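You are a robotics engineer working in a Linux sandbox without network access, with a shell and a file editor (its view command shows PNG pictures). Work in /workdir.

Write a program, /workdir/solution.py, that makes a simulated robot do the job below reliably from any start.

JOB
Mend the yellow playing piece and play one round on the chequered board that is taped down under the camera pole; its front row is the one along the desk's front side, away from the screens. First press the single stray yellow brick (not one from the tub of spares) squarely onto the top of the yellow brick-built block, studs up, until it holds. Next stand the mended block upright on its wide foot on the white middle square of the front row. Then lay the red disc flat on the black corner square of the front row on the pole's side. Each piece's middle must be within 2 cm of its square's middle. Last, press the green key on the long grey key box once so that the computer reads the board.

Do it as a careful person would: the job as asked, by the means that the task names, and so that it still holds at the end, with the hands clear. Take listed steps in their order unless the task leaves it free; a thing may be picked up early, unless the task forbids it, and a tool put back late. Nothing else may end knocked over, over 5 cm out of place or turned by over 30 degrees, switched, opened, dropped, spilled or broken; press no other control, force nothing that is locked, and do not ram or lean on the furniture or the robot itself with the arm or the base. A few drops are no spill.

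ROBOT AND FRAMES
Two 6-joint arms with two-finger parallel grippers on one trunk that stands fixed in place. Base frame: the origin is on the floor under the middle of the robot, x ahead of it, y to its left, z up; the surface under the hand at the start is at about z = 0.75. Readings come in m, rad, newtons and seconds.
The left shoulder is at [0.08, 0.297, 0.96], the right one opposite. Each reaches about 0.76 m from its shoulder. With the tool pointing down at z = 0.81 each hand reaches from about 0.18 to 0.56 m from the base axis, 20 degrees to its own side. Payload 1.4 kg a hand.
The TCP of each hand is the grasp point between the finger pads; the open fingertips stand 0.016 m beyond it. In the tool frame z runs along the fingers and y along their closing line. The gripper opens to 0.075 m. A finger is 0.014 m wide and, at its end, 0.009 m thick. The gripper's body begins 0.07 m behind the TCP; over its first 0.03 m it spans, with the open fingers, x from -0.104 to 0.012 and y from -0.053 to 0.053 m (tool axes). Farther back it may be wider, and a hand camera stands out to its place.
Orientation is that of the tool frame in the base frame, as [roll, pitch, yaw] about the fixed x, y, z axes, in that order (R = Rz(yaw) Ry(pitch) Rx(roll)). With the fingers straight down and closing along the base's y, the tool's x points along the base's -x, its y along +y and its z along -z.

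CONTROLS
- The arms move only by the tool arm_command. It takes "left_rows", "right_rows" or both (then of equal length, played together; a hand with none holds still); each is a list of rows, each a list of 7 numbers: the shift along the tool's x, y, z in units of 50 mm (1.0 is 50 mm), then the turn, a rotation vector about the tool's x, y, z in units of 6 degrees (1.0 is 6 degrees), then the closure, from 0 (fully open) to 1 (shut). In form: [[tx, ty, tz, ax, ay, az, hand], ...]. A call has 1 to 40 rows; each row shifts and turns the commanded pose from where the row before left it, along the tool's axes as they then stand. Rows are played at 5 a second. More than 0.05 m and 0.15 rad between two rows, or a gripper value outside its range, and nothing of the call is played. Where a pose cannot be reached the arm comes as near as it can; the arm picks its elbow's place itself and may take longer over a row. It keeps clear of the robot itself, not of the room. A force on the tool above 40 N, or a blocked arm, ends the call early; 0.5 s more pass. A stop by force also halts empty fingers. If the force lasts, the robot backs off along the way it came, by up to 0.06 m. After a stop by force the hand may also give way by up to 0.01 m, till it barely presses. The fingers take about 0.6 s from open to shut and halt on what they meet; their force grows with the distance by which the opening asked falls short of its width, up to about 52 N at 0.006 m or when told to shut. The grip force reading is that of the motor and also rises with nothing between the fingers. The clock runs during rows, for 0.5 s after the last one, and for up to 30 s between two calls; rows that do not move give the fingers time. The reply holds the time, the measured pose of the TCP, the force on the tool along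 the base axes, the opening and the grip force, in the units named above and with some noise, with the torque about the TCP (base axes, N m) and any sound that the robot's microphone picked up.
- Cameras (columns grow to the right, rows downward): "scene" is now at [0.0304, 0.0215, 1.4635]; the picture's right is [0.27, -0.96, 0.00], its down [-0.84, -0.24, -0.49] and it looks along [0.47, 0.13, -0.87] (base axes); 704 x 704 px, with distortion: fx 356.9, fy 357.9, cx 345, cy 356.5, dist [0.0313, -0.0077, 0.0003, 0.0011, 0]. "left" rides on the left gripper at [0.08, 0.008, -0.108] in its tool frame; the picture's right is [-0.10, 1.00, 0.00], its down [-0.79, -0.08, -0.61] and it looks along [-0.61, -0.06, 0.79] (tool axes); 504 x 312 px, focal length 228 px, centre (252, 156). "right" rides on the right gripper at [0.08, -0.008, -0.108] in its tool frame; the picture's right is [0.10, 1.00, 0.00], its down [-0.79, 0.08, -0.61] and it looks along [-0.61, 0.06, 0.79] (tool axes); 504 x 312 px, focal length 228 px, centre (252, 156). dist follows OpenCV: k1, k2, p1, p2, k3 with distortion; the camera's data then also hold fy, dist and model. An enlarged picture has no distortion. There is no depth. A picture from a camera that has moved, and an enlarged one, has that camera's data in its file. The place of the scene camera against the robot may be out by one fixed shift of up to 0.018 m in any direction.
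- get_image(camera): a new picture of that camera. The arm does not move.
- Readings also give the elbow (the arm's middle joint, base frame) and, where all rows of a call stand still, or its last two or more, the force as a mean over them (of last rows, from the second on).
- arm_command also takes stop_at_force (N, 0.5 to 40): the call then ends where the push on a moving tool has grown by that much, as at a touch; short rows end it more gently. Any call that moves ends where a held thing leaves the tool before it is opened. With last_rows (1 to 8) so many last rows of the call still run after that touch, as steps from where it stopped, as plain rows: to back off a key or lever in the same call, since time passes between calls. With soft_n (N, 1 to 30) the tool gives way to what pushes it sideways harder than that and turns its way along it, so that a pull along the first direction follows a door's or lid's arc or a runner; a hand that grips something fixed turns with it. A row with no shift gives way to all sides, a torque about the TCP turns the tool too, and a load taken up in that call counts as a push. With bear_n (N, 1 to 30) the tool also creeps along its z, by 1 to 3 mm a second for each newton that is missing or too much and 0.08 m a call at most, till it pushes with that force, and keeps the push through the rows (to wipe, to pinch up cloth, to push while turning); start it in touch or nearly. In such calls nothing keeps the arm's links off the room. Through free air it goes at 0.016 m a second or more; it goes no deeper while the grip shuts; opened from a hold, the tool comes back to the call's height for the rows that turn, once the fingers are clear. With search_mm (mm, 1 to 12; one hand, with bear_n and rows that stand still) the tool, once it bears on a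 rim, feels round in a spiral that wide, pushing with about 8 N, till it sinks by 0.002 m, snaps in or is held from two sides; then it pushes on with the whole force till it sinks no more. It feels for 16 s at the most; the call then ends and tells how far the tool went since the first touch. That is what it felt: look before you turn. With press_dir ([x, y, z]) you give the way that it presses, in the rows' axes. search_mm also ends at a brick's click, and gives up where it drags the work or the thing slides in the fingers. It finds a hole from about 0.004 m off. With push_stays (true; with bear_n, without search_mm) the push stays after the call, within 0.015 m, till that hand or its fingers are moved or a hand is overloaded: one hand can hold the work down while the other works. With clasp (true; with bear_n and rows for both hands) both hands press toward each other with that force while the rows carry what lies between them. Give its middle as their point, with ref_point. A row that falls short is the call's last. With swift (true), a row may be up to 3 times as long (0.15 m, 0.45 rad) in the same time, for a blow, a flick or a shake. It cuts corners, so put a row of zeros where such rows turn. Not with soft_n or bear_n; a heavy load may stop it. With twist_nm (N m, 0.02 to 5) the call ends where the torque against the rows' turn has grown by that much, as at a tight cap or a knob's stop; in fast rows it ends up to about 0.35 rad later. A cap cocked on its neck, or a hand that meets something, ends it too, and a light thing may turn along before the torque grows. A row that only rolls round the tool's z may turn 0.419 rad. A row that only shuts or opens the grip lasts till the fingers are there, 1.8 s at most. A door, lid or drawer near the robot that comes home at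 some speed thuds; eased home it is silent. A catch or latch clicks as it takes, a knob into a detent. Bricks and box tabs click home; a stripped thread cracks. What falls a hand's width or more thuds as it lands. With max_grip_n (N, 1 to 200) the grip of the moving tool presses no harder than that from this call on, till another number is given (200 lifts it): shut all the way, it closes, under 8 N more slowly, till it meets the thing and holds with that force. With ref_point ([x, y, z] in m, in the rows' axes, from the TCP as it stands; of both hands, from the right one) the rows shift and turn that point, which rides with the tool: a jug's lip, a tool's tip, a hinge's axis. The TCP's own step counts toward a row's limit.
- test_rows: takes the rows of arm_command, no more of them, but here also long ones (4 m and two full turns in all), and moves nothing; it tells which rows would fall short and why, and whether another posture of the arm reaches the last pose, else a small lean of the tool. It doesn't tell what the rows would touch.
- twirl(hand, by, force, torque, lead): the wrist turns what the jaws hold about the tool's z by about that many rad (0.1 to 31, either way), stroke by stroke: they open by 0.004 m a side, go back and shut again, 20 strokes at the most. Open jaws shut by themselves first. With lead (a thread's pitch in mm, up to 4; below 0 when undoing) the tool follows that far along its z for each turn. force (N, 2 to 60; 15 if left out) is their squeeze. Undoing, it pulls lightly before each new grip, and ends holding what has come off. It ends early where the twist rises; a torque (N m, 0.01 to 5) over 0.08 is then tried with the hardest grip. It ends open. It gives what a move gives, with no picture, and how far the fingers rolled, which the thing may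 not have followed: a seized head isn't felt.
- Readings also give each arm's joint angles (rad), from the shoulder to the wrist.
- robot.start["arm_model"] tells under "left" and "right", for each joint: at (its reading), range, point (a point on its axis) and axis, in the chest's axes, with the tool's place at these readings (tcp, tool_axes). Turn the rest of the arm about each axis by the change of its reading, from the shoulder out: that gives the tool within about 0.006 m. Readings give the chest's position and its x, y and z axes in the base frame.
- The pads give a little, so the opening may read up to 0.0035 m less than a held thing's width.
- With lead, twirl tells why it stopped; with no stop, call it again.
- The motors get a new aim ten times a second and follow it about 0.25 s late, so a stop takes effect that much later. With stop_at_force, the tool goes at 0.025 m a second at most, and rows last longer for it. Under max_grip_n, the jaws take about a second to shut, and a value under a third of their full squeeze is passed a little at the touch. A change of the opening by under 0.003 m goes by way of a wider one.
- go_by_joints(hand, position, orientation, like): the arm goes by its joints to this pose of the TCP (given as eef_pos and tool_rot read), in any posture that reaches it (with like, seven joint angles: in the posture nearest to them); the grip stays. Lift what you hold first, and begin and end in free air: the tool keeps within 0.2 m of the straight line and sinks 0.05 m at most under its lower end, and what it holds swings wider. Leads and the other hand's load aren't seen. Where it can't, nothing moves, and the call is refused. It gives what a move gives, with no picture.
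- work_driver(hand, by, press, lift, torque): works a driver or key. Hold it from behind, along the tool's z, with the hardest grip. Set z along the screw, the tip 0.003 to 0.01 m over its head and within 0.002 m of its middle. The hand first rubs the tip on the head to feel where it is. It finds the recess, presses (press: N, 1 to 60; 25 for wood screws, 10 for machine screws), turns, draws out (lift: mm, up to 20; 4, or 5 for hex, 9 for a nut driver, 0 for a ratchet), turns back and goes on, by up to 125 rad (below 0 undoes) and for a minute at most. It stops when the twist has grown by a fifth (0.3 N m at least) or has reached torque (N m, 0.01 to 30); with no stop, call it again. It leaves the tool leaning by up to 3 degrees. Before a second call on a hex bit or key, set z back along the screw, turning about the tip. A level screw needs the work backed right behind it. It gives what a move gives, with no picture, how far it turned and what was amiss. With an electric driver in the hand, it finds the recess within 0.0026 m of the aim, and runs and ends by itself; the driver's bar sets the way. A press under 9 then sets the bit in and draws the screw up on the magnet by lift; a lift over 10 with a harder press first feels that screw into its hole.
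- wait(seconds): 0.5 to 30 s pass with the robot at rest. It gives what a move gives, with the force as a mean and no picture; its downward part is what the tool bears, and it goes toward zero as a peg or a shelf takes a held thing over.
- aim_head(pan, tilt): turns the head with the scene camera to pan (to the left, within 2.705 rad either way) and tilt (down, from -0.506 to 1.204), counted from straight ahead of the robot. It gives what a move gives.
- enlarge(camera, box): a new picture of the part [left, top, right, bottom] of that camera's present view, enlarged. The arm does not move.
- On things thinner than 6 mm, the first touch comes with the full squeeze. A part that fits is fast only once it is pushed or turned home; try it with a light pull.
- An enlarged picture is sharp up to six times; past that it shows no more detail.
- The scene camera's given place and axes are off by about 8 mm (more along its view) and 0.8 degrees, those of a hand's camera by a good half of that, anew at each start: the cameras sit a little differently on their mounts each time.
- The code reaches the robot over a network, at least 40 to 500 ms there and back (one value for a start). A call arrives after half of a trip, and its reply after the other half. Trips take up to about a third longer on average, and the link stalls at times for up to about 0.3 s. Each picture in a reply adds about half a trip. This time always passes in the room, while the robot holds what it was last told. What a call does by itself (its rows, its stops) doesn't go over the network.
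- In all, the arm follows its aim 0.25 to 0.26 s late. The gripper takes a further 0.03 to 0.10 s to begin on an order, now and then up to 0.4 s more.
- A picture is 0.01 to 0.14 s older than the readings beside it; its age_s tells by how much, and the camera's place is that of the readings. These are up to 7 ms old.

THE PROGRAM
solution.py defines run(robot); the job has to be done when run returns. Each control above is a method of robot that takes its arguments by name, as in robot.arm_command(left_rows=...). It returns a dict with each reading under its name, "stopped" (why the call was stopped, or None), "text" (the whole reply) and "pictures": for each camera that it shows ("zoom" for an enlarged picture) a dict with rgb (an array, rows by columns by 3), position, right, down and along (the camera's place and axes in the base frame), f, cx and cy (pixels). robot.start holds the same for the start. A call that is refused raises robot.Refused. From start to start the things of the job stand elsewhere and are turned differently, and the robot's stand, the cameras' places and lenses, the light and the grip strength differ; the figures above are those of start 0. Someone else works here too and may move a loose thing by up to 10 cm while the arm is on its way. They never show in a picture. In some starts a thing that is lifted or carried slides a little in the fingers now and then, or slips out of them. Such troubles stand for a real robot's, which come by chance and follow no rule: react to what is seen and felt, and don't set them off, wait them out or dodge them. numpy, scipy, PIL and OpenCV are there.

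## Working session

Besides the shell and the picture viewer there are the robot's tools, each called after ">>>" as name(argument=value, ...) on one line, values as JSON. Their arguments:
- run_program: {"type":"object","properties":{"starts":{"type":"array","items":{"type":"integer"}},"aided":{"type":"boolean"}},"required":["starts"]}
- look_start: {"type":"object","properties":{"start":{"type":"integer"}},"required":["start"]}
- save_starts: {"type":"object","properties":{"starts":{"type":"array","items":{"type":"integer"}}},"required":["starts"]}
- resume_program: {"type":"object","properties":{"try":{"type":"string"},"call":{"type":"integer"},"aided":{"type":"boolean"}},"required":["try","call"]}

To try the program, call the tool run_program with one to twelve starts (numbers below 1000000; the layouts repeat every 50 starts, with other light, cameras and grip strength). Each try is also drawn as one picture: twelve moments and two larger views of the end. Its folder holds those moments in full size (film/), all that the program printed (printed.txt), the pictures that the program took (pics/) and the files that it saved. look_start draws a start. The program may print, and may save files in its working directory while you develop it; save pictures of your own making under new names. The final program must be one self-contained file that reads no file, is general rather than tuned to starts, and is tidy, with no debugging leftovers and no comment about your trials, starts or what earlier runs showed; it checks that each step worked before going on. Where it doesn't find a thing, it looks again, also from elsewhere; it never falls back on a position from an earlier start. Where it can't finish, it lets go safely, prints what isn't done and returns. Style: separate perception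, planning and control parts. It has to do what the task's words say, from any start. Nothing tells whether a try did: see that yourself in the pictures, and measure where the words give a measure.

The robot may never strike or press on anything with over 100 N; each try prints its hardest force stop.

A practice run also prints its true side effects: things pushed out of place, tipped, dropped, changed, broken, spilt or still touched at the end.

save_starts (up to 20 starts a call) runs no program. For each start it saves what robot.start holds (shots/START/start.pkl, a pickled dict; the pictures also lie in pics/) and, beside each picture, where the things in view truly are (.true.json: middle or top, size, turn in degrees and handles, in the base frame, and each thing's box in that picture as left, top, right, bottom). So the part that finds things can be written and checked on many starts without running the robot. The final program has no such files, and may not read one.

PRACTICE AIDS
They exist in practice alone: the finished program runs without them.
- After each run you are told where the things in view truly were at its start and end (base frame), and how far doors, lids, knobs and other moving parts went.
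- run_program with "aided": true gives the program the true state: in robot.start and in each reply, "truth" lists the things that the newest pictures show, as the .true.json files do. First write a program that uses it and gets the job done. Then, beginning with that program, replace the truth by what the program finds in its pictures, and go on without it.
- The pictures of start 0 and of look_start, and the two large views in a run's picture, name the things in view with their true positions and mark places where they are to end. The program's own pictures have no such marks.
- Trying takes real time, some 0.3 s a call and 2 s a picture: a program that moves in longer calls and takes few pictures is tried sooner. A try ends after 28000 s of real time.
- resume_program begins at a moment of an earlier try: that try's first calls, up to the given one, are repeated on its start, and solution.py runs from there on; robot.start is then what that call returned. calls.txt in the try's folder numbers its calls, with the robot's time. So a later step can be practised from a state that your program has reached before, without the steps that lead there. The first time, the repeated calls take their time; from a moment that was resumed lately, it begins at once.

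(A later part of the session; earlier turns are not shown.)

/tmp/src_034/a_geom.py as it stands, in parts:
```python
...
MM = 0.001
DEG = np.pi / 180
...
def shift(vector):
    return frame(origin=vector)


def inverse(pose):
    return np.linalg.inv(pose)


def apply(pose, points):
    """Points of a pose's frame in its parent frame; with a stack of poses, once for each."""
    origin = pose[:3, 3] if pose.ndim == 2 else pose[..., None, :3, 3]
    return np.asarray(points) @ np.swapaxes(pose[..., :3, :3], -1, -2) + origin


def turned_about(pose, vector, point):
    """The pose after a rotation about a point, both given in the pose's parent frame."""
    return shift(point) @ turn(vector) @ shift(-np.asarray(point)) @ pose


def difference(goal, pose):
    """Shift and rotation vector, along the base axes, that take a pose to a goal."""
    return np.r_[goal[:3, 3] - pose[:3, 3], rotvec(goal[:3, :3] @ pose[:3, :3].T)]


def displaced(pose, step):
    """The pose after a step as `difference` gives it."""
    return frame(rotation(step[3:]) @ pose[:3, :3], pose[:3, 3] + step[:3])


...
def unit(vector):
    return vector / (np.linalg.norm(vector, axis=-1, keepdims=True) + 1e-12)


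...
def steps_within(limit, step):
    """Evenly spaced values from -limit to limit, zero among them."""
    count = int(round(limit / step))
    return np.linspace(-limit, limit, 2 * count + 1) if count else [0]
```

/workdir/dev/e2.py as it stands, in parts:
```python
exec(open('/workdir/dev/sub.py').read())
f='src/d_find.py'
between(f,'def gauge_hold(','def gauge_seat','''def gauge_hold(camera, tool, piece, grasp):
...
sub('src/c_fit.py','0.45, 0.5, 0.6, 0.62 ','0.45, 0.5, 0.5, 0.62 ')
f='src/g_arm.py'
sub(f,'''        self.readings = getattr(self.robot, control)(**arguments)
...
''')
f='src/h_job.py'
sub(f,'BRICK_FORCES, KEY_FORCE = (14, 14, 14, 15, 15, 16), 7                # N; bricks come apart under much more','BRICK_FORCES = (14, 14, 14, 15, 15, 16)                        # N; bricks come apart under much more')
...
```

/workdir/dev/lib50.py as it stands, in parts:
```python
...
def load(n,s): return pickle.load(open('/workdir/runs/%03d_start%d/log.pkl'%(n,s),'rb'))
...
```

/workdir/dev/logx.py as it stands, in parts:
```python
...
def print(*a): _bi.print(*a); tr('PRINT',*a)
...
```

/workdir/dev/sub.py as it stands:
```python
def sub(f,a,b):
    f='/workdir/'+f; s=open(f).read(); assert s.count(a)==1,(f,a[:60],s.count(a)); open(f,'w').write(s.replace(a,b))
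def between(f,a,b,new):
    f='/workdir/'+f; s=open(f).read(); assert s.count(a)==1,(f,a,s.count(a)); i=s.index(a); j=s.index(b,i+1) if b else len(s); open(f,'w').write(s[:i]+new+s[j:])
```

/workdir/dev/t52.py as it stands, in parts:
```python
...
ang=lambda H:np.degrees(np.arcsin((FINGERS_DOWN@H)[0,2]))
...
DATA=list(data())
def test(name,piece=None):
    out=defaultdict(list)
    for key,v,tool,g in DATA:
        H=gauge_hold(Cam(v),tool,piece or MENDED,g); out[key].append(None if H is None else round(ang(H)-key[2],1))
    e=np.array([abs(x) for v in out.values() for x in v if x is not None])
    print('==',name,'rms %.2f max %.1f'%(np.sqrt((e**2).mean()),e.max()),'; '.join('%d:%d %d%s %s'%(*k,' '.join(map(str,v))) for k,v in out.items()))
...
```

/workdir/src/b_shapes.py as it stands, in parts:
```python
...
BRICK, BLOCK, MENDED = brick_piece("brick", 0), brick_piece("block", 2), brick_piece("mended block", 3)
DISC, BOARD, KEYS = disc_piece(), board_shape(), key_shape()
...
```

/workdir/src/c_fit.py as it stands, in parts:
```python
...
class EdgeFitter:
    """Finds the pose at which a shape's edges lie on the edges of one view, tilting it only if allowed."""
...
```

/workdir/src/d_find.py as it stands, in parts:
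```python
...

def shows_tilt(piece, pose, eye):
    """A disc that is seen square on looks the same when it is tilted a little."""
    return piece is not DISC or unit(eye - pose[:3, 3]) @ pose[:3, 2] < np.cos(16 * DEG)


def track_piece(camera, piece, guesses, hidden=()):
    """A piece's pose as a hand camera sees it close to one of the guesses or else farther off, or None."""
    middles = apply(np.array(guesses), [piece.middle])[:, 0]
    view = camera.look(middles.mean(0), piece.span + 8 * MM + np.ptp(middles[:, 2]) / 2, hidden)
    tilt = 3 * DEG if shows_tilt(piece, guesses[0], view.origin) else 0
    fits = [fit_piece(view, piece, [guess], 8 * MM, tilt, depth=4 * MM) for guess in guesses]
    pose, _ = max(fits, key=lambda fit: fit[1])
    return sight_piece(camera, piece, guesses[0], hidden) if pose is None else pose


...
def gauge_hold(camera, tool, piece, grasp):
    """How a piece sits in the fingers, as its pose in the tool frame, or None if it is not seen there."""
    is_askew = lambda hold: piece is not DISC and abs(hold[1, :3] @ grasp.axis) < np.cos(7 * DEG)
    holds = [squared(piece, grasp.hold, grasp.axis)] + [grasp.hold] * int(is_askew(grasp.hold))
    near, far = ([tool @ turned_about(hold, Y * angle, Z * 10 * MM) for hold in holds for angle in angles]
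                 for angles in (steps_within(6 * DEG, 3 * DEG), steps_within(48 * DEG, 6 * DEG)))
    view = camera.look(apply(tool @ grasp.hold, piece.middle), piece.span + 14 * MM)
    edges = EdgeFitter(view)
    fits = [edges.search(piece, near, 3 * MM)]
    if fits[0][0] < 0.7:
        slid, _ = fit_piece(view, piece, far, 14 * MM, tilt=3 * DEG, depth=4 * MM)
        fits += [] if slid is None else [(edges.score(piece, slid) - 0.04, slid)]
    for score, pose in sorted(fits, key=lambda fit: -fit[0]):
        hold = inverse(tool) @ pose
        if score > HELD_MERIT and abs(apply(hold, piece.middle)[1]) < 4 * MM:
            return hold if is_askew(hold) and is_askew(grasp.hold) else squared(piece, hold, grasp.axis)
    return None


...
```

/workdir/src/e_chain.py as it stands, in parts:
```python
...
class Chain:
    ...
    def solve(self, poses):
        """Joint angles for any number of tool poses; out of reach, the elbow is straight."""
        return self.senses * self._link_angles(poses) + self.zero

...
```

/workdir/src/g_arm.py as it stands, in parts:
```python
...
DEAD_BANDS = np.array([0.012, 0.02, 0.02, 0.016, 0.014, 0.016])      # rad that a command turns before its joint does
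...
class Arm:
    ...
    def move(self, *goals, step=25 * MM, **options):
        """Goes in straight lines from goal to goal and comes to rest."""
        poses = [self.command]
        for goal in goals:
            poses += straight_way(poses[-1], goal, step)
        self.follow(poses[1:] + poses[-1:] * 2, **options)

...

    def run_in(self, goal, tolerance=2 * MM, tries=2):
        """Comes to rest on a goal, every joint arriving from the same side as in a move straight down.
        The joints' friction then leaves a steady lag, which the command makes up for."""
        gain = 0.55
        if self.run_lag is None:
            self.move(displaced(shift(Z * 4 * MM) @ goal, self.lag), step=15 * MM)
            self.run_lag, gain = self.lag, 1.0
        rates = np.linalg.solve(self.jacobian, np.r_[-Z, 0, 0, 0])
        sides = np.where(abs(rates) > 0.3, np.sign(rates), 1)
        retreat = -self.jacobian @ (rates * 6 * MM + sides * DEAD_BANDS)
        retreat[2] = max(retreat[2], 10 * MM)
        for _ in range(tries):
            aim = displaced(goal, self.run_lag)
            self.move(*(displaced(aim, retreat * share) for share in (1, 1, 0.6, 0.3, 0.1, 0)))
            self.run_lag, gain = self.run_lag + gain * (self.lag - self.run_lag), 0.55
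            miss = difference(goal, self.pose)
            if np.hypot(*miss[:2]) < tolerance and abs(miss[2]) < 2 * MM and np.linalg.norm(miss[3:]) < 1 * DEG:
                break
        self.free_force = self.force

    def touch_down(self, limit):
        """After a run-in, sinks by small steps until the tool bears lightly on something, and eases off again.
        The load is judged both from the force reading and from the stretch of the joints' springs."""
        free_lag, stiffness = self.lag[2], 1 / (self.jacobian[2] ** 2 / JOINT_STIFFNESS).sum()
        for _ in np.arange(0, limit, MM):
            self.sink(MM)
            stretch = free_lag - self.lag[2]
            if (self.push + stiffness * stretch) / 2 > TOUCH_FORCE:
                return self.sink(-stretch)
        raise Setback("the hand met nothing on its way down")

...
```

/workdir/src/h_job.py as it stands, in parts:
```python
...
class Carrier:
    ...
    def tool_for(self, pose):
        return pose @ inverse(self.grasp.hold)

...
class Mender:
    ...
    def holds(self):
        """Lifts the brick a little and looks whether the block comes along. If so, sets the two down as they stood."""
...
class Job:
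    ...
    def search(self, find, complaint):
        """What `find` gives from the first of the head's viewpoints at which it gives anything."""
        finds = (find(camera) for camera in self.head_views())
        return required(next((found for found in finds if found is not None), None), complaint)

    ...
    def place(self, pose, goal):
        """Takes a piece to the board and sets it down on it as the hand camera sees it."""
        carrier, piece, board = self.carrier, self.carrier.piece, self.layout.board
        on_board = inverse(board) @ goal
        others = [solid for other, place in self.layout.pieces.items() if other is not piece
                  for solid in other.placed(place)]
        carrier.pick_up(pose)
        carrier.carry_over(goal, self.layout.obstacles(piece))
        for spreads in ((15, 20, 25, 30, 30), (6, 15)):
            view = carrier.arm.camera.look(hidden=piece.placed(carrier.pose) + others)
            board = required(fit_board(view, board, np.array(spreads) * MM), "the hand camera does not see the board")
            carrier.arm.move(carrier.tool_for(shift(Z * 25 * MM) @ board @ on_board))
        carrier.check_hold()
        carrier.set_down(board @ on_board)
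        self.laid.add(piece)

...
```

```bash
cd /workdir; python3 dev/t50.py 44 45 47 2>&1 | cut -c1-260
```

```text
('place<work_on', 0) 32 dz [-21.2 -14.6   0.6   3.6   4.1] lag z [-9.  -3.5 17. ] dxy [2.  5.  6.1] band [13.7 16.9 23.4]
('place<work_on', 1) 32 dz [-3.9 -2.5 -0.3  3.   5.1] lag z [-8.4 -3.2 11.9] dxy [0.7 2.2 2.8] band [13.7 16.9 23.4]
('run_in<approach', 0) 24 dz [-11.   -8.7   0.4   8.3  12.2] lag z [-6.4 -1.5  7.5] dxy [2.3 4.8 6. ] band [ 7.3 11.2 13.9]
('run_in<approach', 1) 23 dz [-0.5 -0.1  2.4  7.9 11.9] lag z [-7.2 -3.9  1.7] dxy [2.4 4.8 5.6] band [ 7.4 11.3 13.9]
('run_in<approach', 2) 16 dz [-2.5 -2.3 -0.1  2.   2.8] lag z [-7.7 -3.8  0.5] dxy [1.1 2.7 3.1] band [ 7.3 11.  13.9]
('run_in<press_key', 0) 16 dz [-16.2 -11.6   0.1   5.2   5.7] lag z [-10.   -3.   10.3] dxy [2.3 4.  4.6] band [12.4 16.4 21. ]
('run_in<press_key', 1) 16 dz [-4.8 -4.6  1.7  9.7 10.5] lag z [-7.9 -4.8  2. ] dxy [2.7 4.4 5.2] band [12.5 16.4 21.3]
('run_in<press_key', 2) 43 dz [-5.6 -3.8  1.   5.3  7.2] lag z [-9.8 -6.4 -1.7] dxy [1.3 2.5 3.4] band [12.3 16.3 21.1]
('run_in<seat_brick', 0) 36 dz [-2.4 -0.6  2.1 12.8 13.1] lag z [-6.4 -4.   0.6] dxy [2.2 6.3 6.9] band [ 7.  10.9 13.9]
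('run_in<seat_brick', 1) 30 dz [-1.5 -1.3  0.3  2.2  4.7] lag z [-7.5 -4.   1. ] dxy [0.9 2.5 3.8] band [ 6.9 10.9 13.9]
('run_in<seat_brick', 2) 41 dz [-4.2 -3.  -0.3  2.6  3.4] lag z [-6.5 -3.5  2.5] dxy [1.1 2.5 2.5] band [ 7.  13.5 13.8]
('run_in<set_down', 0) 61 dz [-9.9 -1.5  2.6 13.1 14.6] lag z [-9.1 -3.6 10.2] dxy [1.8 6.5 7.6] band [ 7.  13.9 23.4]
('run_in<set_down', 1) 41 dz [-1.2 -0.6  1.9 11.1 11.4] lag z [-11.9  -5.8   1.6] dxy [2.9 5.1 5.5] band [10.3 16.  23.4]
('run_in<set_down', 2) 32 dz [-5.2 -3.7  0.   5.3  8. ] lag z [-11.8  -5.5  -0.7] dxy [1.4 2.4 3.2] band [10.1 16.2 23.4]
('run_in<straddle', 0) 66 dz [-0.9 -0.4  2.8 12.6 19.7] lag z [-12.1  -3.4   4.1] dxy [2.5 5.1 8. ] band [ 7.  11.1 21.8]
('run_in<straddle', 1) 66 dz [-2.9 -1.4  0.1  4.3 10.6] lag z [-9.6 -3.8  2.3] dxy [1.7 5.  6. ] band [ 7.1 10.9 21.5]
('run_in<straddle', 2) 62 dz [-4.4 -2.   0.   1.8  2.9] lag z [-10.1  -4.2   2.5] dxy [0.8 1.9 3.4] band [ 6.9 11.2 21.6]
('travel<carry_over', 0) 63 dz [ 1.2  3.3  7.9 13.4 20.5] lag z [-7.1 -2.5  4.8] dxy [4.1 5.9 7.9] band [ 7.6 13.8 23.6]
('travel<carry_over', 1) 6 dz [-0.  -0.   0.2  2.7  3.2] lag z [-4.8 -2.7  0.5] dxy [0.6 3.5 4.5] band [11.  13.8 15.3]
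```

```bash
cd /workdir; cat dev/logx.py; cat dev/sub.py; cat dev/tr.sh; cat dev/mkf.py | head -60
```

```text
# appended to the program for development only
import pickle as _pk, time as _tm, sys as _sys, builtins as _bi, traceback as _tb
np.set_printoptions(precision=1,suppress=True,linewidth=200)
LOG=[]; _F=open('trace.txt','w'); _ST={}
def tr(*a): _bi.print(*a,file=_F,flush=True)
def print(*a): _bi.print(*a); tr('PRINT',*a)
def desc(T): return np.r_[T[:3,3]*1e3,np.degrees([-T[1,2],T[0,2],heading(T[:3,0])])]
def mmdeg(d): return np.r_[d[:3]*1e3,np.degrees(d[3:])]
def _who(k=2,n=3):
    f=_sys._getframe(k); o=[]
    while f and len(o)<n:
        if f.f_code.co_name not in('follow','move','act','look','<lambda>','w','<genexpr>','close_views'): o.append(f.f_code.co_name)
        f=f.f_back
    return '<'.join(o)
_act=Link.act
def act(self,control,**k):
    r=_act(self,control,**k); LOG.append(dict(kind='move',control=control,args=k,r={a:b for a,b in r.items() if a not in('pictures','truth','arm_model')})); _ST['n']=_ST.get('n',0)+1
    a=_sys._getframe(1).f_locals.get('self')
    if isinstance(a,Arm): tr('  m%d %s %s t%.0f'%(_ST['n'],a.side[0],_who(2,2),r['time']),a.pose[:3,3]*1e3,'F%.1f op%.1f'%(a.force,a.opening*1e3),r['stopped'] or '',r.get('heard') or '',' '.join(x[x.find('(row'):] for x in r['text'].split('\n') if 'out of reach' in x))
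    elif r.get('heard'): tr('HEARD',r['heard'])
    if r.get('heard') or r['stopped']: _bi.print('t%.0f'%r['time'],_who(2,2),r.get('heard') or '',(r['stopped'] or '')[:80])
    return r
Link.act=act
_pic=Link.picture
def picture(self,*a):
    _ST["n"]=_ST.get("n",0)+1
    r=self.robot.get_image(camera=a[0]) if len(a)<2 or a[1] is None else self.robot.enlarge(camera=a[0],box=[float(e) for e in a[1]])
    if r.get("heard"): tr("HEARD in picture",r["heard"])
    return r["pictures"][a[0] if len(a)<2 or a[1] is None else "zoom"]
Link.picture=picture
_look=Camera.look
def look(self,*a,**k):
    v=_look(self,*a,**k); d=dict(v.__dict__); d['open']=np.packbits(v.open>0); d['rgb']=cv2.imencode('.png',v.rgb)[1]
    arm=getattr(self,'arm',None)
    LOG.append(dict(kind='pic',i=sum(l['kind']=='pic' for l in LOG),cam=self.name,tag=_who(2,1),view=d,tool=arm and arm.pose,opening=arm and arm.opening,time=self.link.readings['time'],fits=[],calls=[],at=a[:2])); v.log=LOG[-1]; return v
Camera.look=look
def _name(s): return ([k for k,v in globals().items() if v is s]+[k for k,v in globals().items() if isinstance(v,Piece) and v.name==getattr(s,'name',0)])[0]
def _note(view,shape,s,T,what):
    if hasattr(view,'log'):
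        view.log['fits'].append((s,T,_name(shape),view.project(apply(T,shape.visible_edges(T,view.origin)[0])))); tr(' p%d %s %s %s %.2f'%(view.log['i'],view.log['tag'],what,_name(shape),s),desc(T))
_fp=fit_piece
def fit_piece(view,piece,*a,**k):
    _ST['in']=[]; T,e=_fp(view,piece,*a,**k); c=_ST.pop('in'); view.log['calls'].append(('fit_piece',_name(piece),a,k))
    if T is None: tr(' p%d %s %s NONE'%(view.log['i'],view.log['tag'],_name(piece)),['%.2f'%x for x,_ in c])
    else: _note(view,piece,[x for x,t in c if t is T][0],T,'e%.0f o%.2f up%.1f'%(e,OutlineFitter(view,piece.colour,T[:3,3]).score(piece,T),T[2,2]))
    return T,e
_fb=fit_board
def fit_board(view,*a):
    T=_fb(view,*a); view.log['calls'].append(('fit_board','BOARD',a,{}))
    if T is None: tr(' p%d board NONE'%view.log['i'])
    else: _note(view,BOARD,EdgeFitter(view).score(BOARD,T),T,'board')
    return T
_search=EdgeFitter.search
def search(self,shape,*a,**k):
    s,T=_search(self,shape,*a,**k)
    if 'in' in _ST: _ST['in'].append((s,T))
    else: self.view.log['calls'].append(('search',_name(shape),a,k)); _note(self.view,shape,s,T,'edges')
    return s,T
EdgeFitter.search=search
def _wrap(name,show):
    f=globals()[name]
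    def w(*a,**k):
        r=f(*a,**k); tr(name,None if r is None else show(r)); return r
    globals()[name]=w
_wrap('gauge_hold',lambda H:desc(FINGERS_DOWN@H)); _wrap('find_pole',lambda p:p*1e3); _wrap('is_taped',str)
_wrap('explain_fits',lambda d:'; '.join('%s %s'%(p.name,desc(T)) for p,T in d.items()))
_wrap('plan_transfer',lambda t:'%s %s m%.2f w%.0f hold %s goal %s'%(t.piece.name,t.side,t.merit,t.grasp.width*1e3,desc(FINGERS_DOWN@t.grasp.hold)[3:],desc(t.goal)))
_wrap('calibrate_mount',lambda T:T[:3,3]*1e3); _wrap('facing_front',desc)
_run=run
def run(robot):
    t0=_tm.process_time()
    try: _run(robot)
    except Exception: tr(_tb.format_exc()); raise
    finally: tr('cpu %.0f'%(_tm.process_time()-t0)); _pk.dump(dict(log=LOG,start=robot.start),open('log.pkl','wb'))
_wrap('gauge_seat',lambda r:mmdeg(r[1]))
def sub(f,a,b):
    f='/workdir/'+f; s=open(f).read(); assert s.count(a)==1,(f,a[:60],s.count(a)); open(f,'w').write(s.replace(a,b))
def between(f,a,b,new):
    f='/workdir/'+f; s=open(f).read(); assert s.count(a)==1,(f,a,s.count(a)); i=s.index(a); j=s.index(b,i+1) if b else len(s); open(f,'w').write(s[:i]+new+s[j:])
#!/bin/bash
# tr.sh run[:start] [grep -v pattern]
r=${1%%:*}; s=${1#*:}; [ "$s" = "$1" ] && s='*'
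for d in /workdir/runs/$(printf %03d $((10#$r)))_start$s; do echo "== $d"; grep -Ev "${2:-^  m}" $d/trace.txt | sed 's/  */ /g; s/\[ /[/g' | cut -c1-${3:-170}; done
# mkf.py start:scenario ... : builds solution.py with injected faults (practice only)
import sys,pickle,glob,numpy as np,subprocess
T={}
for a in sys.argv[1:]:
    s,sc=a.split(':'); S=pickle.load(open('/workdir/shots/%s/start.pkl'%s,'rb')); T[sc+'@'+s]=list(map(float,np.r_[S['left_eef_pos'],S['right_eef_pos']]))
open('/workdir/dev/xf_gen.py','w').write('_TABLE=%r\n'%T+open('/workdir/dev/xf.py').read())
subprocess.run('cd /workdir; cat src/*.py dev/xf_gen.py dev/logx.py > solution.py',shell=True)
```

```bash
cd /workdir; cat > /tmp/e1.py <<'EOF'
exec(open('/workdir/dev/sub.py').read())
between('src/g_arm.py','    def run_in(self, goal','    def touch_down(','''    def descend(self, aim):
        """Ends on a command from above, every joint arriving from the same side as in a move straight down."""
        rates = np.linalg.solve(self.jacobian, np.r_[-Z, 0, 0, 0])
        sides = np.where(abs(rates) > 0.3, np.sign(rates), 1)
        retreat = -self.jacobian @ (rates * 6 * MM + sides * DEAD_BANDS)
        retreat[2] = max(retreat[2], 10 * MM)
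        self.move(*(displaced(aim, retreat * share) for share in (1, 1, 0.6, 0.3, 0.1, 0)))

    def run_in(self, goal, tolerance=2 * MM, tries=2):
        """Comes to rest on a goal. In a descent the joints' friction leaves a steady lag, which is made up for."""
        if self.run_lag is None:
            self.descend(shift(Z * 4 * MM) @ goal)
            self.run_lag = self.lag
        for _ in range(tries):
            self.descend(displaced(goal, self.run_lag))
            self.run_lag = self.run_lag + 0.55 * (self.lag - self.run_lag)
            miss = difference(goal, self.pose)
            if np.hypot(*miss[:2]) < tolerance and abs(miss[2]) < 2 * MM and np.linalg.norm(miss[3:]) < 1 * DEG:
                break
        self.free_force = self.force

''')
sub('src/h_job.py','carrier.arm.move(carrier.tool_for(shift(Z * 25 * MM) @ board @ on_board))','carrier.arm.run_in(carrier.tool_for(shift(Z * 25 * MM) @ board @ on_board), tries=1)')
between('src/d_find.py','def shows_tilt(','def track_piece(','''def shows_tilt(piece, pose, eye):
    """A disc seen square on, like bricks whose tops are seen edge on, looks much the same when tilted a little."""
    steepness = abs(unit(eye - apply(pose, Z * piece.height)) @ pose[:3, 2])
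    return steepness < np.cos(16 * DEG) if piece is DISC else steepness > np.sin(16 * DEG)


''')
sub('src/d_find.py','''    fits = [edges.search(piece, near, 3 * MM)]
    if fits[0][0] < 0.7:
''','''    fits = [edges.search(piece, near, 3 * MM)]
    if not shows_tilt(piece, tool @ grasp.hold, view.origin):
        score, pose = EdgeFitter(view, may_tilt=False).search(piece, [tool @ holds[0]], 3 * MM)
        fits.append((score + 0.08, pose))
    if max(score for score, _ in fits) < 0.7:
''')
EOF
python3 /tmp/e1.py
cat > dev/t53.py <<'EOF'
exec(open('/workdir/dev/t52.py').read().split("if __name__")[0])
test('new')
for key,v,tool,g in DATA:
    T=tool@g.hold; st=np.degrees(np.arcsin(unit(v.origin-apply(T,Z*MENDED.height))@T[:3,2]))
    e=EdgeFitter(v); f=EdgeFitter(v,may_tilt=False)
    near=[tool@turned_about(g.hold,Y*a,Z*10*MM) for a in steps_within(6*DEG,3*DEG)]
    s,P=e.search(MENDED,near,3*MM)
    sc=[f.search(MENDED,[tool@turned_about(g.hold,Y*a*DEG,Z*10*MM)],3*MM)[0] for a in (-15,-10,-6,-3,0,3,6,10,15)]
    print(key,'elev %.0f free %.2f (%.1f)'%(st,s,ang(inverse(tool)@P)-key[2]),np.array(sc))
EOF
python3 dev/t53.py
```

```text
== new rms 0.58 max 2.2 34:73 40w16 -0.0 -0.0 -0.0; 35:23 40w16 -0.0; 40:17 45w32 0.0 0.0 0.0; 40:23 40w16 0.0; 40:23 40w32 -0.0 0.0 -0.0; 44:23 40w16 -0.0 -0.0 0.0; 45:80 45w32 0.1 -0.0 0.0; 45:82 50w32 -0.0 0.0 0.0; 45:88 45w16 -0.0 0.0 -0.0; 47:49 40w32 0.1 0.0 -0.0; 45:87 30w32 0.0 -0.4 -0.6; 45:89 30w16 1.6 2.2 2.0; 34:66 30w16 -0.4 -0.0 0.1; 34:75 30w32 0.5 0.4 1.3; 45:78 20w32 -0.1 -0.0 0.6; 45:79 -5w32 0.4 0.4 0.3
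(34, 73, 40, 'w16') elev 12 free 0.73 (0.0) [0.49 0.52 0.6  0.66 0.73 0.7  0.67 0.65 0.6 ]
(34, 73, 40, 'w16') elev 12 free 0.75 (0.7) [0.51 0.58 0.64 0.69 0.73 0.68 0.68 0.62 0.59]
(34, 73, 40, 'w16') elev 12 free 0.75 (0.6) [0.52 0.57 0.67 0.69 0.73 0.69 0.69 0.64 0.59]
(35, 23, 40, 'w16') elev 11 free 0.59 (0.6) [0.41 0.43 0.5  0.54 0.58 0.56 0.55 0.57 0.53]
(40, 17, 45, 'w32') elev 7 free 0.71 (4.1) [0.45 0.56 0.61 0.64 0.68 0.7  0.71 0.68 0.59]
(40, 17, 45, 'w32') elev 7 free 0.71 (5.9) [0.52 0.56 0.6  0.64 0.68 0.69 0.71 0.68 0.59]
(40, 17, 45, 'w32') elev 7 free 0.71 (5.3) [0.55 0.57 0.64 0.63 0.66 0.69 0.71 0.67 0.6 ]
(40, 23, 40, 'w16') elev 11 free 0.70 (0.8) [0.45 0.53 0.6  0.66 0.7  0.67 0.66 0.66 0.65]
(40, 23, 40, 'w32') elev 11 free 0.69 (-1.2) [0.52 0.63 0.66 0.69 0.69 0.66 0.64 0.7  0.64]
(40, 23, 40, 'w32') elev 11 free 0.71 (-2.1) [0.56 0.65 0.67 0.69 0.7  0.67 0.69 0.72 0.65]
(40, 23, 40, 'w32') elev 11 free 0.70 (-1.0) [0.59 0.68 0.7  0.7  0.69 0.67 0.67 0.71 0.65]
(44, 23, 40, 'w16') elev 10 free 0.69 (1.1) [0.47 0.52 0.56 0.63 0.68 0.67 0.65 0.63 0.58]
(44, 23, 40, 'w16') elev 10 free 0.66 (-0.8) [0.46 0.51 0.57 0.62 0.65 0.65 0.65 0.59 0.66]
(44, 23, 40, 'w16') elev 11 free 0.66 (3.8) [0.47 0.52 0.62 0.63 0.65 0.65 0.65 0.63 0.67]
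(45, 80, 45, 'w32') elev 5 free 0.76 (3.1) [0.53 0.64 0.69 0.73 0.73 0.76 0.74 0.71 0.61]
(45, 80, 45, 'w32') elev 5 free 0.78 (3.6) [0.53 0.61 0.66 0.75 0.74 0.77 0.72 0.73 0.62]
(45, 80, 45, 'w32') elev 5 free 0.78 (3.2) [0.55 0.63 0.67 0.75 0.74 0.78 0.73 0.72 0.68]
(45, 82, 50, 'w32') elev 1 free 0.73 (0.3) [0.52 0.59 0.7  0.67 0.73 0.7  0.65 0.59 0.59]
(45, 82, 50, 'w32') elev 1 free 0.77 (0.2) [0.52 0.6  0.75 0.74 0.76 0.75 0.74 0.66 0.69]
(45, 82, 50, 'w32') elev 1 free 0.76 (0.4) [0.54 0.61 0.73 0.71 0.76 0.74 0.73 0.64 0.66]
(45, 88, 45, 'w16') elev 5 free 0.67 (5.6) [0.39 0.43 0.51 0.63 0.67 0.65 0.67 0.65 0.54]
(45, 88, 45, 'w16') elev 5 free 0.68 (4.8) [0.42 0.52 0.55 0.67 0.67 0.66 0.65 0.69 0.41]
(45, 88, 45, 'w16') elev 5 free 0.69 (-0.9) [0.4  0.5  0.55 0.66 0.67 0.67 0.67 0.68 0.63]
(47, 49, 40, 'w32') elev 10 free 0.72 (-0.9) [0.47 0.62 0.66 0.7  0.72 0.71 0.7  0.69 0.66]
(47, 49, 40, 'w32') elev 10 free 0.70 (9.6) [0.49 0.58 0.66 0.68 0.7  0.69 0.68 0.69 0.62]
(47, 49, 40, 'w32') elev 10 free 0.69 (0.7) [0.52 0.61 0.67 0.68 0.69 0.67 0.68 0.68 0.64]
(45, 87, 30, 'w32') elev 20 free 0.80 (0.0) [0.51 0.59 0.7  0.75 0.8  0.75 0.73 0.66 0.64]
(45, 87, 30, 'w32') elev 20 free 0.74 (-0.4) [0.53 0.61 0.7  0.73 0.74 0.72 0.67 0.67 0.61]
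(45, 87, 30, 'w32') elev 20 free 0.76 (-0.7) [0.54 0.61 0.71 0.75 0.75 0.71 0.67 0.65 0.62]
(45, 89, 30, 'w16') elev 19 free 0.69 (1.6) [0.49 0.49 0.56 0.61 0.66 0.66 0.62 0.57 0.57]
(45, 89, 30, 'w16') elev 19 free 0.70 (2.2) [0.49 0.52 0.57 0.61 0.68 0.68 0.65 0.6  0.58]
(45, 89, 30, 'w16') elev 19 free 0.70 (2.0) [0.51 0.55 0.59 0.65 0.69 0.69 0.65 0.59 0.58]
(34, 66, 30, 'w16') elev 21 free 0.77 (-0.4) [0.49 0.53 0.62 0.7  0.76 0.68 0.65 0.59 0.53]
(34, 66, 30, 'w16') elev 21 free 0.79 (-0.0) [0.51 0.57 0.65 0.71 0.76 0.69 0.66 0.57 0.58]
(34, 66, 30, 'w16') elev 21 free 0.78 (0.1) [0.52 0.57 0.66 0.71 0.77 0.7  0.67 0.59 0.58]
(34, 75, 30, 'w32') elev 23 free 0.79 (0.5) [0.55 0.58 0.69 0.75 0.78 0.78 0.7  0.67 0.66]
(34, 75, 30, 'w32') elev 23 free 0.76 (0.4) [0.56 0.64 0.71 0.75 0.75 0.74 0.66 0.65 0.64]
(34, 75, 30, 'w32') elev 23 free 0.75 (1.3) [0.53 0.63 0.7  0.72 0.74 0.73 0.67 0.64 0.62]
(45, 78, 20, 'w32') elev 32 free 0.70 (-0.1) [0.48 0.56 0.67 0.69 0.69 0.67 0.63 0.55 0.46]
(45, 78, 20, 'w32') elev 32 free 0.72 (-0.0) [0.51 0.59 0.69 0.69 0.72 0.68 0.61 0.55 0.52]
(45, 78, 20, 'w32') elev 32 free 0.72 (0.6) [0.52 0.58 0.67 0.71 0.72 0.67 0.62 0.55 0.53]
(45, 79, -5, 'w32') elev 57 free 0.70 (0.4) [0.53 0.46 0.54 0.61 0.69 0.66 0.56 0.52 0.5 ]
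(45, 79, -5, 'w32') elev 57 free 0.71 (0.4) [0.55 0.51 0.56 0.6  0.7  0.66 0.57 0.51 0.48]
(45, 79, -5, 'w32') elev 57 free 0.72 (0.3) [0.54 0.49 0.52 0.6  0.71 0.66 0.57 0.51 0.49]
```

```bash
cd /workdir; cat > dev/t54.py <<'EOF'
# successive gauge_hold results within one carry: what slides happened
import glob,re,numpy as np
np.set_printoptions(precision=1,suppress=True,linewidth=200)
n=0;ev=[]
for d in sorted(glob.glob('/workdir/runs/0[2-4]*_start*')):
    try: L=open(d+'/trace.txt').read().split('\n')
    except Exception: continue
    prev=None; piece=None
    for l in L:
        m=re.search(r'gauge_hold .*?(BRICK|BLOCK|MENDED|DISC)',l)
        if m: p=m.group(1)
        if l.startswith('plan_transfer') or 'release' in l or 'let_go' in l: prev=None
        if l.startswith('gauge_hold ['):
            v=np.array(l[l.index('[')+1:l.index(']')].split(),float)
            if prev is not None:
                n+=1; dv=v-prev; dv[5]=(dv[5]+90)%180-90
                if p=='DISC': dv[5]=0
                if np.linalg.norm(dv[:3])>2.5 or abs(dv[3:]).max()>3.5: ev.append((d.split('/')[-1],p,prev,dv))
            prev=v
print(n,len(ev))
for e in ev: print(*e)
EOF
python3 dev/t54.py | tail -60
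```

```text
030_start35 DISC [ -2.4   0.2 -17.1  -0.   24.   74.5] [-3.   0.1  1.4  0.  -5.2  0. ]
030_start36 DISC [ -2.1   0.4 -17.3   0.   19.8 102.7] [ 2.  -0.3 -3.   0.  -1.6  0. ]
030_start36 DISC [ -0.1   0.1 -20.3   0.   18.2 104.7] [-1.6  0.1  2.3  0.   0.9  0. ]
030_start37 DISC [ -4.4   0.4 -15.3   0.   33.5  51. ] [-2.4 -0.6  3.4  0.1  0.3  0. ]
030_start50 DISC [ -3.3  -0.1 -17.4   0.   19.1  88.7] [-3.7  0.2  3.   0.  -4.1  0. ]
030_start51 DISC [ -6.2   0.4 -13.7  -0.   15.  104.5] [ 3.6 -0.1 -2.3  0.   4.7  0. ]
030_start61 DISC [ -5.7   0.  -16.2  -0.   40.9 -55.7] [-2.4 -0.1  3.6  0.   0.4  0. ]
030_start74 BRICK [ -2.   -0.3 -22.9   0.   28.1  -0. ] [-2.   0.4  2.8  0.   0.6  0. ]
030_start74 DISC [ -6.9  -0.4 -14.6  -0.   41.3 -88.3] [-1.5 -0.6  2.6  0.   0.2  0. ]
031_start14 DISC [ -1.7  -0.  -14.5  -0.   25.  -16.6] [-0.8  0.1 -5.6  0.   2.4  0. ]
031_start16 BRICK [  4.3  -0.2 -20.9  -0.   -5.1  90. ] [-1.7  0.1  2.2  0.   1.9  0. ]
031_start28 BRICK [ -1.4  -2.  -20.    0.   10.4  90. ] [ 1.2  1.9 -1.4 -0.  -4.3  0. ]
031_start28 BRICK [  0.1  -0.1 -21.   -0.    6.5  90. ] [-1.1  0.1  1.3  0.   4.1  0. ]
031_start28 BRICK [ -0.8   0.6 -19.9   0.   10.3  90. ] [ 1.3 -0.5 -1.5  0.  -4.4  0. ]
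031_start28 BRICK [  2.5  -0.5 -20.9  -0.    9.8  90. ] [-1.8  0.7  2.6  0.   3.8  0. ]
031_start28 BRICK [  0.7   0.2 -18.3   0.   13.6  90. ] [ 1.8 -0.6 -2.4 -0.  -4.3  0. ]
031_start28 BRICK [  2.5  -0.4 -20.7  -0.    9.3  90. ] [-1.9  0.5  2.4  0.   4.4  0. ]
031_start28 BRICK [  0.6   0.1 -18.3  -0.   13.7  90. ] [ 2.1 -0.7 -2.6  0.  -4.5  0. ]
031_start28 BRICK [  2.7  -0.6 -20.9  -0.    9.2  90. ] [-2.   1.4  2.4  0.   4.4  0. ]
031_start28 BRICK [  0.7   0.8 -18.5  -0.   13.6  90. ] [ 2.7 -0.8 -3.2  0.  -6.7  0. ]
031_start28 BRICK [  2.6   0.1 -20.8  -0.    9.5  90. ] [-2.   0.4  2.6  0.   4.3  0. ]
031_start28 BRICK [  0.6   0.5 -18.2   0.   13.8  90. ] [ 1.9 -0.6 -2.5 -0.  -4.3  0. ]
031_start28 BRICK [  2.6   0.1 -20.8  -0.    9.5  90. ] [-2.1  0.4  2.7  0.   4.3  0. ]
031_start28 BRICK [  0.5   0.5 -18.1   0.   13.8  90. ] [ 2.  -0.5 -2.6 -0.  -4.3  0. ]
031_start28 BRICK [  2.5   0.  -20.7  -0.    9.5  90. ] [-1.9  0.2  2.5  0.   4.3  0. ]
031_start28 BRICK [  0.6   0.2 -18.2  -0.   13.8  90. ] [ 1.8 -0.1 -2.4  0.  -4.2  0. ]
031_start28 BRICK [  2.4   0.1 -20.6  -0.    9.6  90. ] [-1.9  0.4  2.5  0.   4.2  0. ]
031_start28 BRICK [  0.5   0.5 -18.1  -0.   13.8  90. ] [ 0.   2.8 -0.1  0.   0.   0. ]
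031_start28 BRICK [   2.3    0.3  -11.7   -0.8   31.  -100.3] [ 0.2  0.  -0.3  4.7  2.7 -1.9]
031_start28 BRICK [  2.3  -0.4 -20.3  -0.   48.1 -90. ] [ 1.1  2.9 -0.4  0.  -2.3  0. ]
031_start28 BRICK [  3.8  -1.  -22.1  -0.    3.   90. ] [-2.4  0.6  2.8  0.   8.2  0. ]
031_start28 BRICK [  1.9  -0.4 -20.1  -0.   10.9  90. ] [-2.  -0.2  2.7  0.   1.3  0. ]
031_start29 BRICK [ -1.7  -1.9 -15.5  -0.   47.4 -90. ] [ 1.9 -0.6 -3.   0.   1.2  0. ]
031_start29 BRICK [  0.4  -0.1 -20.1  -0.   -0.4 180. ] [-1.6  0.3  2.   0.   1.1  0. ]
031_start36 MENDED [ -25.7    0.2    8.5    0.    53.3 -180. ] [-1.7 -0.2 -4.6  0.   2.5  0. ]
031_start36 DISC [ -3.1   0.4 -16.9   0.   19.5  61.5] [ 1.7 -0.3 -2.5  0.  -1.1  0. ]
033_start55 DISC [ -7.   -0.1 -15.    0.   37.6  19.5] [-5.3  1.1  2.   0.   1.3  0. ]
033_start55 DISC [-12.3   1.  -13.    0.   38.9  20. ] [ 3.1 -1.2 -5.6 -0.  -0.4  0. ]
033_start57 BRICK [  -1.2    0.   -22.     0.    14.9 -180. ] [-1.8  0.1  2.2  0.   0.5  0. ]
033_start57 DISC [  3.8  -0.  -18.2   0.  -34.8  18.6] [-0.5  0.1  0.2 -0.   5.1  0. ]
033_start57 DISC [ -0.3   0.1 -15.4  -0.  -10.  -45.4] [ 0.   0.1 -0.7  0.  -5.7  0. ]
034_start62 DISC [ -1.4  -0.1 -16.6  -0.   18.6 -90. ] [-0.6 -0.2 -3.1  0.  -0.2  0. ]
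034_start72 DISC [ -6.2   0.2 -14.5  -0.   25.7  48.2] [ 2.2  0.  -3.6  0.  -1.8  0. ]
035_start23 BRICK [   0.5   -0.2  -20.8   -0.    -0.3 -180. ] [ 1.9 -0.1 -2.4  0.  -1.6  0. ]
035_start23 BRICK [ -0.4  -0.3 -20.9   0.    2.8  90. ] [-2.   0.4  2.5  0.   1.8  0. ]
040_start17 BRICK [  3.2  -0.5  -8.8   0.   27.8 -90. ] [ 1.4 -0.6 -2.2  0.   1.7  0. ]
040_start17 BRICK [  1.4   1.6 -17.1  -0.   48.4 -90. ] [-1.3 -2.9  0.8  0.   2.3  0. ]
040_start23 BRICK [   3.5    0.1  -21.     0.    -2.1 -180. ] [-1.6 -0.1  2.   0.   1.2  0. ]
040_start23 BRICK [  0.   -0.2 -21.    0.    1.4  90. ] [ 1.5  0.  -1.1  0.  -5.7  0. ]
040_start26 DISC [ -3.4   0.  -12.8  -0.   24.7  16.5] [ 2.3  0.1 -3.6  0.  -1.7  0. ]
041_start22 BRICK [  1.   -0.7 -10.6  -0.  -44.5  90. ] [-0.8  2.9  0.1  0.  -2.   0. ]
041_start29 BRICK [  2.7   0.3 -17.8   0.    9.5  90. ] [ 2.3 -0.4 -2.5 -0.  -7.6  0. ]
041_start3 BRICK [ -0.6  -0.1 -17.2   0.   -3.3  90. ] [ 2.1 -0.6 -2.4 -0.  -2.4  0. ]
044_start23 MENDED [-15.8  -0.1 -27.2   0.   36.2 180. ] [-1.1  0.  -0.2  0.   3.8  0. ]
045_start78 BRICK [  0.5   0.5 -22.1   0.    2.9 180. ] [ 1.5  0.  -2.1  0.  -1.2  0. ]
045_start88 MENDED [ -21.8   -0.   -22.1   -0.    44.  -180. ] [ 2.4  0.  -0.7  0.  -4.1  0. ]
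045_start88 MENDED [ -19.4   -0.   -22.8    0.    39.9 -180. ] [-1.2  0.  -1.   0.   4.3  0. ]
047_start49 MENDED [-16.   -0.5 -29.   -0.   37.4 -90. ] [-2.4  0.3  0.   0.   6.2  0. ]
047_start49 MENDED [-18.4  -0.2 -29.    0.   43.6 -90. ] [ 2.7  0.  -0.7  0.  -6.2  0. ]
047_start49 DISC [ -8.2   0.1 -12.5   0.   41.4  39.8] [-3.5  0.1 -2.2 -0.   1.1  0. ]
```

```bash
cd /workdir; grep -l "Layout(" dev/*.py | xargs ls -lt | head; ls shots | tr '\n' ' '; ls shots/47 shots/47/pics; python3 -c "
import json;d=json.load(open('/workdir/shots/47/pics/000_scene.true.json'));
for t in (d if isinstance(d,list) else d['things']): print(t)" | cut -c1-300
```

```text
-rw-r--r-- 1 agent agent 1694 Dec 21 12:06 dev/t5.py
0 1 10 11 12 13 14 15 16 17 18 19 2 20 21 22 23 24 25 26 27 28 29 3 30 31 32 33 34 35 36 37 38 39 4 40 41 42 43 44 45 46 47 48 49 5 6 7 8 9 shots/47:
pics
start.pkl

shots/47/pics:
000_left.json
000_left.png
000_left.true.json
000_right.json
000_right.png
000_right.true.json
000_scene.json
000_scene.png
000_scene.true.json
{'name': 'middle brick', 'centre': [0.385, 0.032, 0.776], 'size': [0.032, 0.016, 0.01], 'yaw': -103.0, 'tilt': 7, 'foot_top_z': [0.77, 0.782], 'box': [356, 307, 373, 320]}
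{'name': 'block', 'centre': [0.38, 0.034, 0.756], 'size': [0.032, 0.016, 0.01], 'yaw': -103.0, 'tilt': 7, 'foot_top_z': [0.75, 0.762], 'box': [355, 317, 371, 326]}
{'name': 'front centre square', 'top': [0.479, 0.163, 0.753], 'size': [0.058, 0.059], 'yaw': -90.0}
{'name': 'disc', 'centre': [0.348, -0.11, 0.753], 'size': [0.049, 0.049, 0.006], 'yaw': -88.0, 'tilt': 0, 'foot_top_z': [0.75, 0.756], 'box': [416, 332, 441, 354]}
{'name': 'front right square', 'top': [0.479, 0.105, 0.753], 'size': [0.058, 0.059], 'yaw': -90.0}
{'name': 'read key', 'centre': [0.499, -0.144, 0.782], 'handles': [[0.499, -0.144, 0.785]], 'moves': 'slides', 'axis': [0.0, 0.0, -1.0], 'now': -0.0, 'shut_open': [0.0, 0.002]}
{'name': 'top brick', 'centre': [0.27, 0.23, 0.755], 'size': [0.032, 0.016, 0.01], 'yaw': -90.0, 'tilt': 0, 'foot_top_z': [0.75, 0.76], 'box': [255, 349, 272, 360]}
{'name': 'lower brick', 'centre': [0.386, 0.032, 0.767], 'size': [0.032, 0.016, 0.01], 'yaw': -103.0, 'tilt': 7, 'foot_top_z': [0.76, 0.773], 'box': [356, 314, 373, 321]}
{'name': 'hint key', 'centre': [0.499, -0.178, 0.781], 'handles': [[0.499, -0.178, 0.785]], 'moves': 'slides', 'axis': [0.0, 0.0, -1.0], 'now': -0.0, 'shut_open': [0.0, 0.002]}
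{'name': 'camera shutter', 'centre': [0.523, 0.141, 1.225], 'handles': [[0.51, 0.141, 1.229]], 'moves': 'slides', 'axis': [0.0, -1.0, 0.0], 'now': 0.022, 'shut_open': [0.0, 0.022], 'box': [295, -5, 316, 14]}
{'name': 'new key', 'centre': [0.499, -0.212, 0.781], 'handles': [[0.499, -0.212, 0.785]], 'moves': 'slides', 'axis': [0.0, 0.0, -1.0], 'now': -0.0, 'shut_open': [0.0, 0.002]}
{'name': 'key box', 'centre': [0.495, -0.22, 0.765], 'size': [0.2, 0.075, 0.03], 'yaw': -90.0, 'tilt': 0, 'foot_top_z': [0.75, 0.78], 'box': [437, 273, 534, 310]}
{'name': 'save key', 'centre': [0.499, -0.246, 0.781], 'handles': [[0.499, -0.246, 0.785]], 'moves': 'slides', 'axis': [0.0, 0.0, -1.0], 'now': -0.0, 'shut_open': [0.0, 0.002]}
{'name': 'level dial', 'centre': [0.497, -0.29, 0.788], 'handles': [[0.497, -0.29, 0.791]], 'moves': 'turns', 'axis': [0.0, 0.0, 1.0], 'pivot': [0.497, -0.29, 0.78], 'now': 0.0, 'shut_open': [0.0, 70.0], 'box': [520, 278, 528, 289]}
{'name': 'camera lead', 'centre': [0.659, -0.126, 1.079], 'corners': [[0.805, -0.286, 0.978], [0.548, 0.008, 1.257], [0.548, 0.008, 1.257], [0.805, -0.286, 0.978]], 'top_z': 1.257, 'box': [451, -7, 566, 117]}
```

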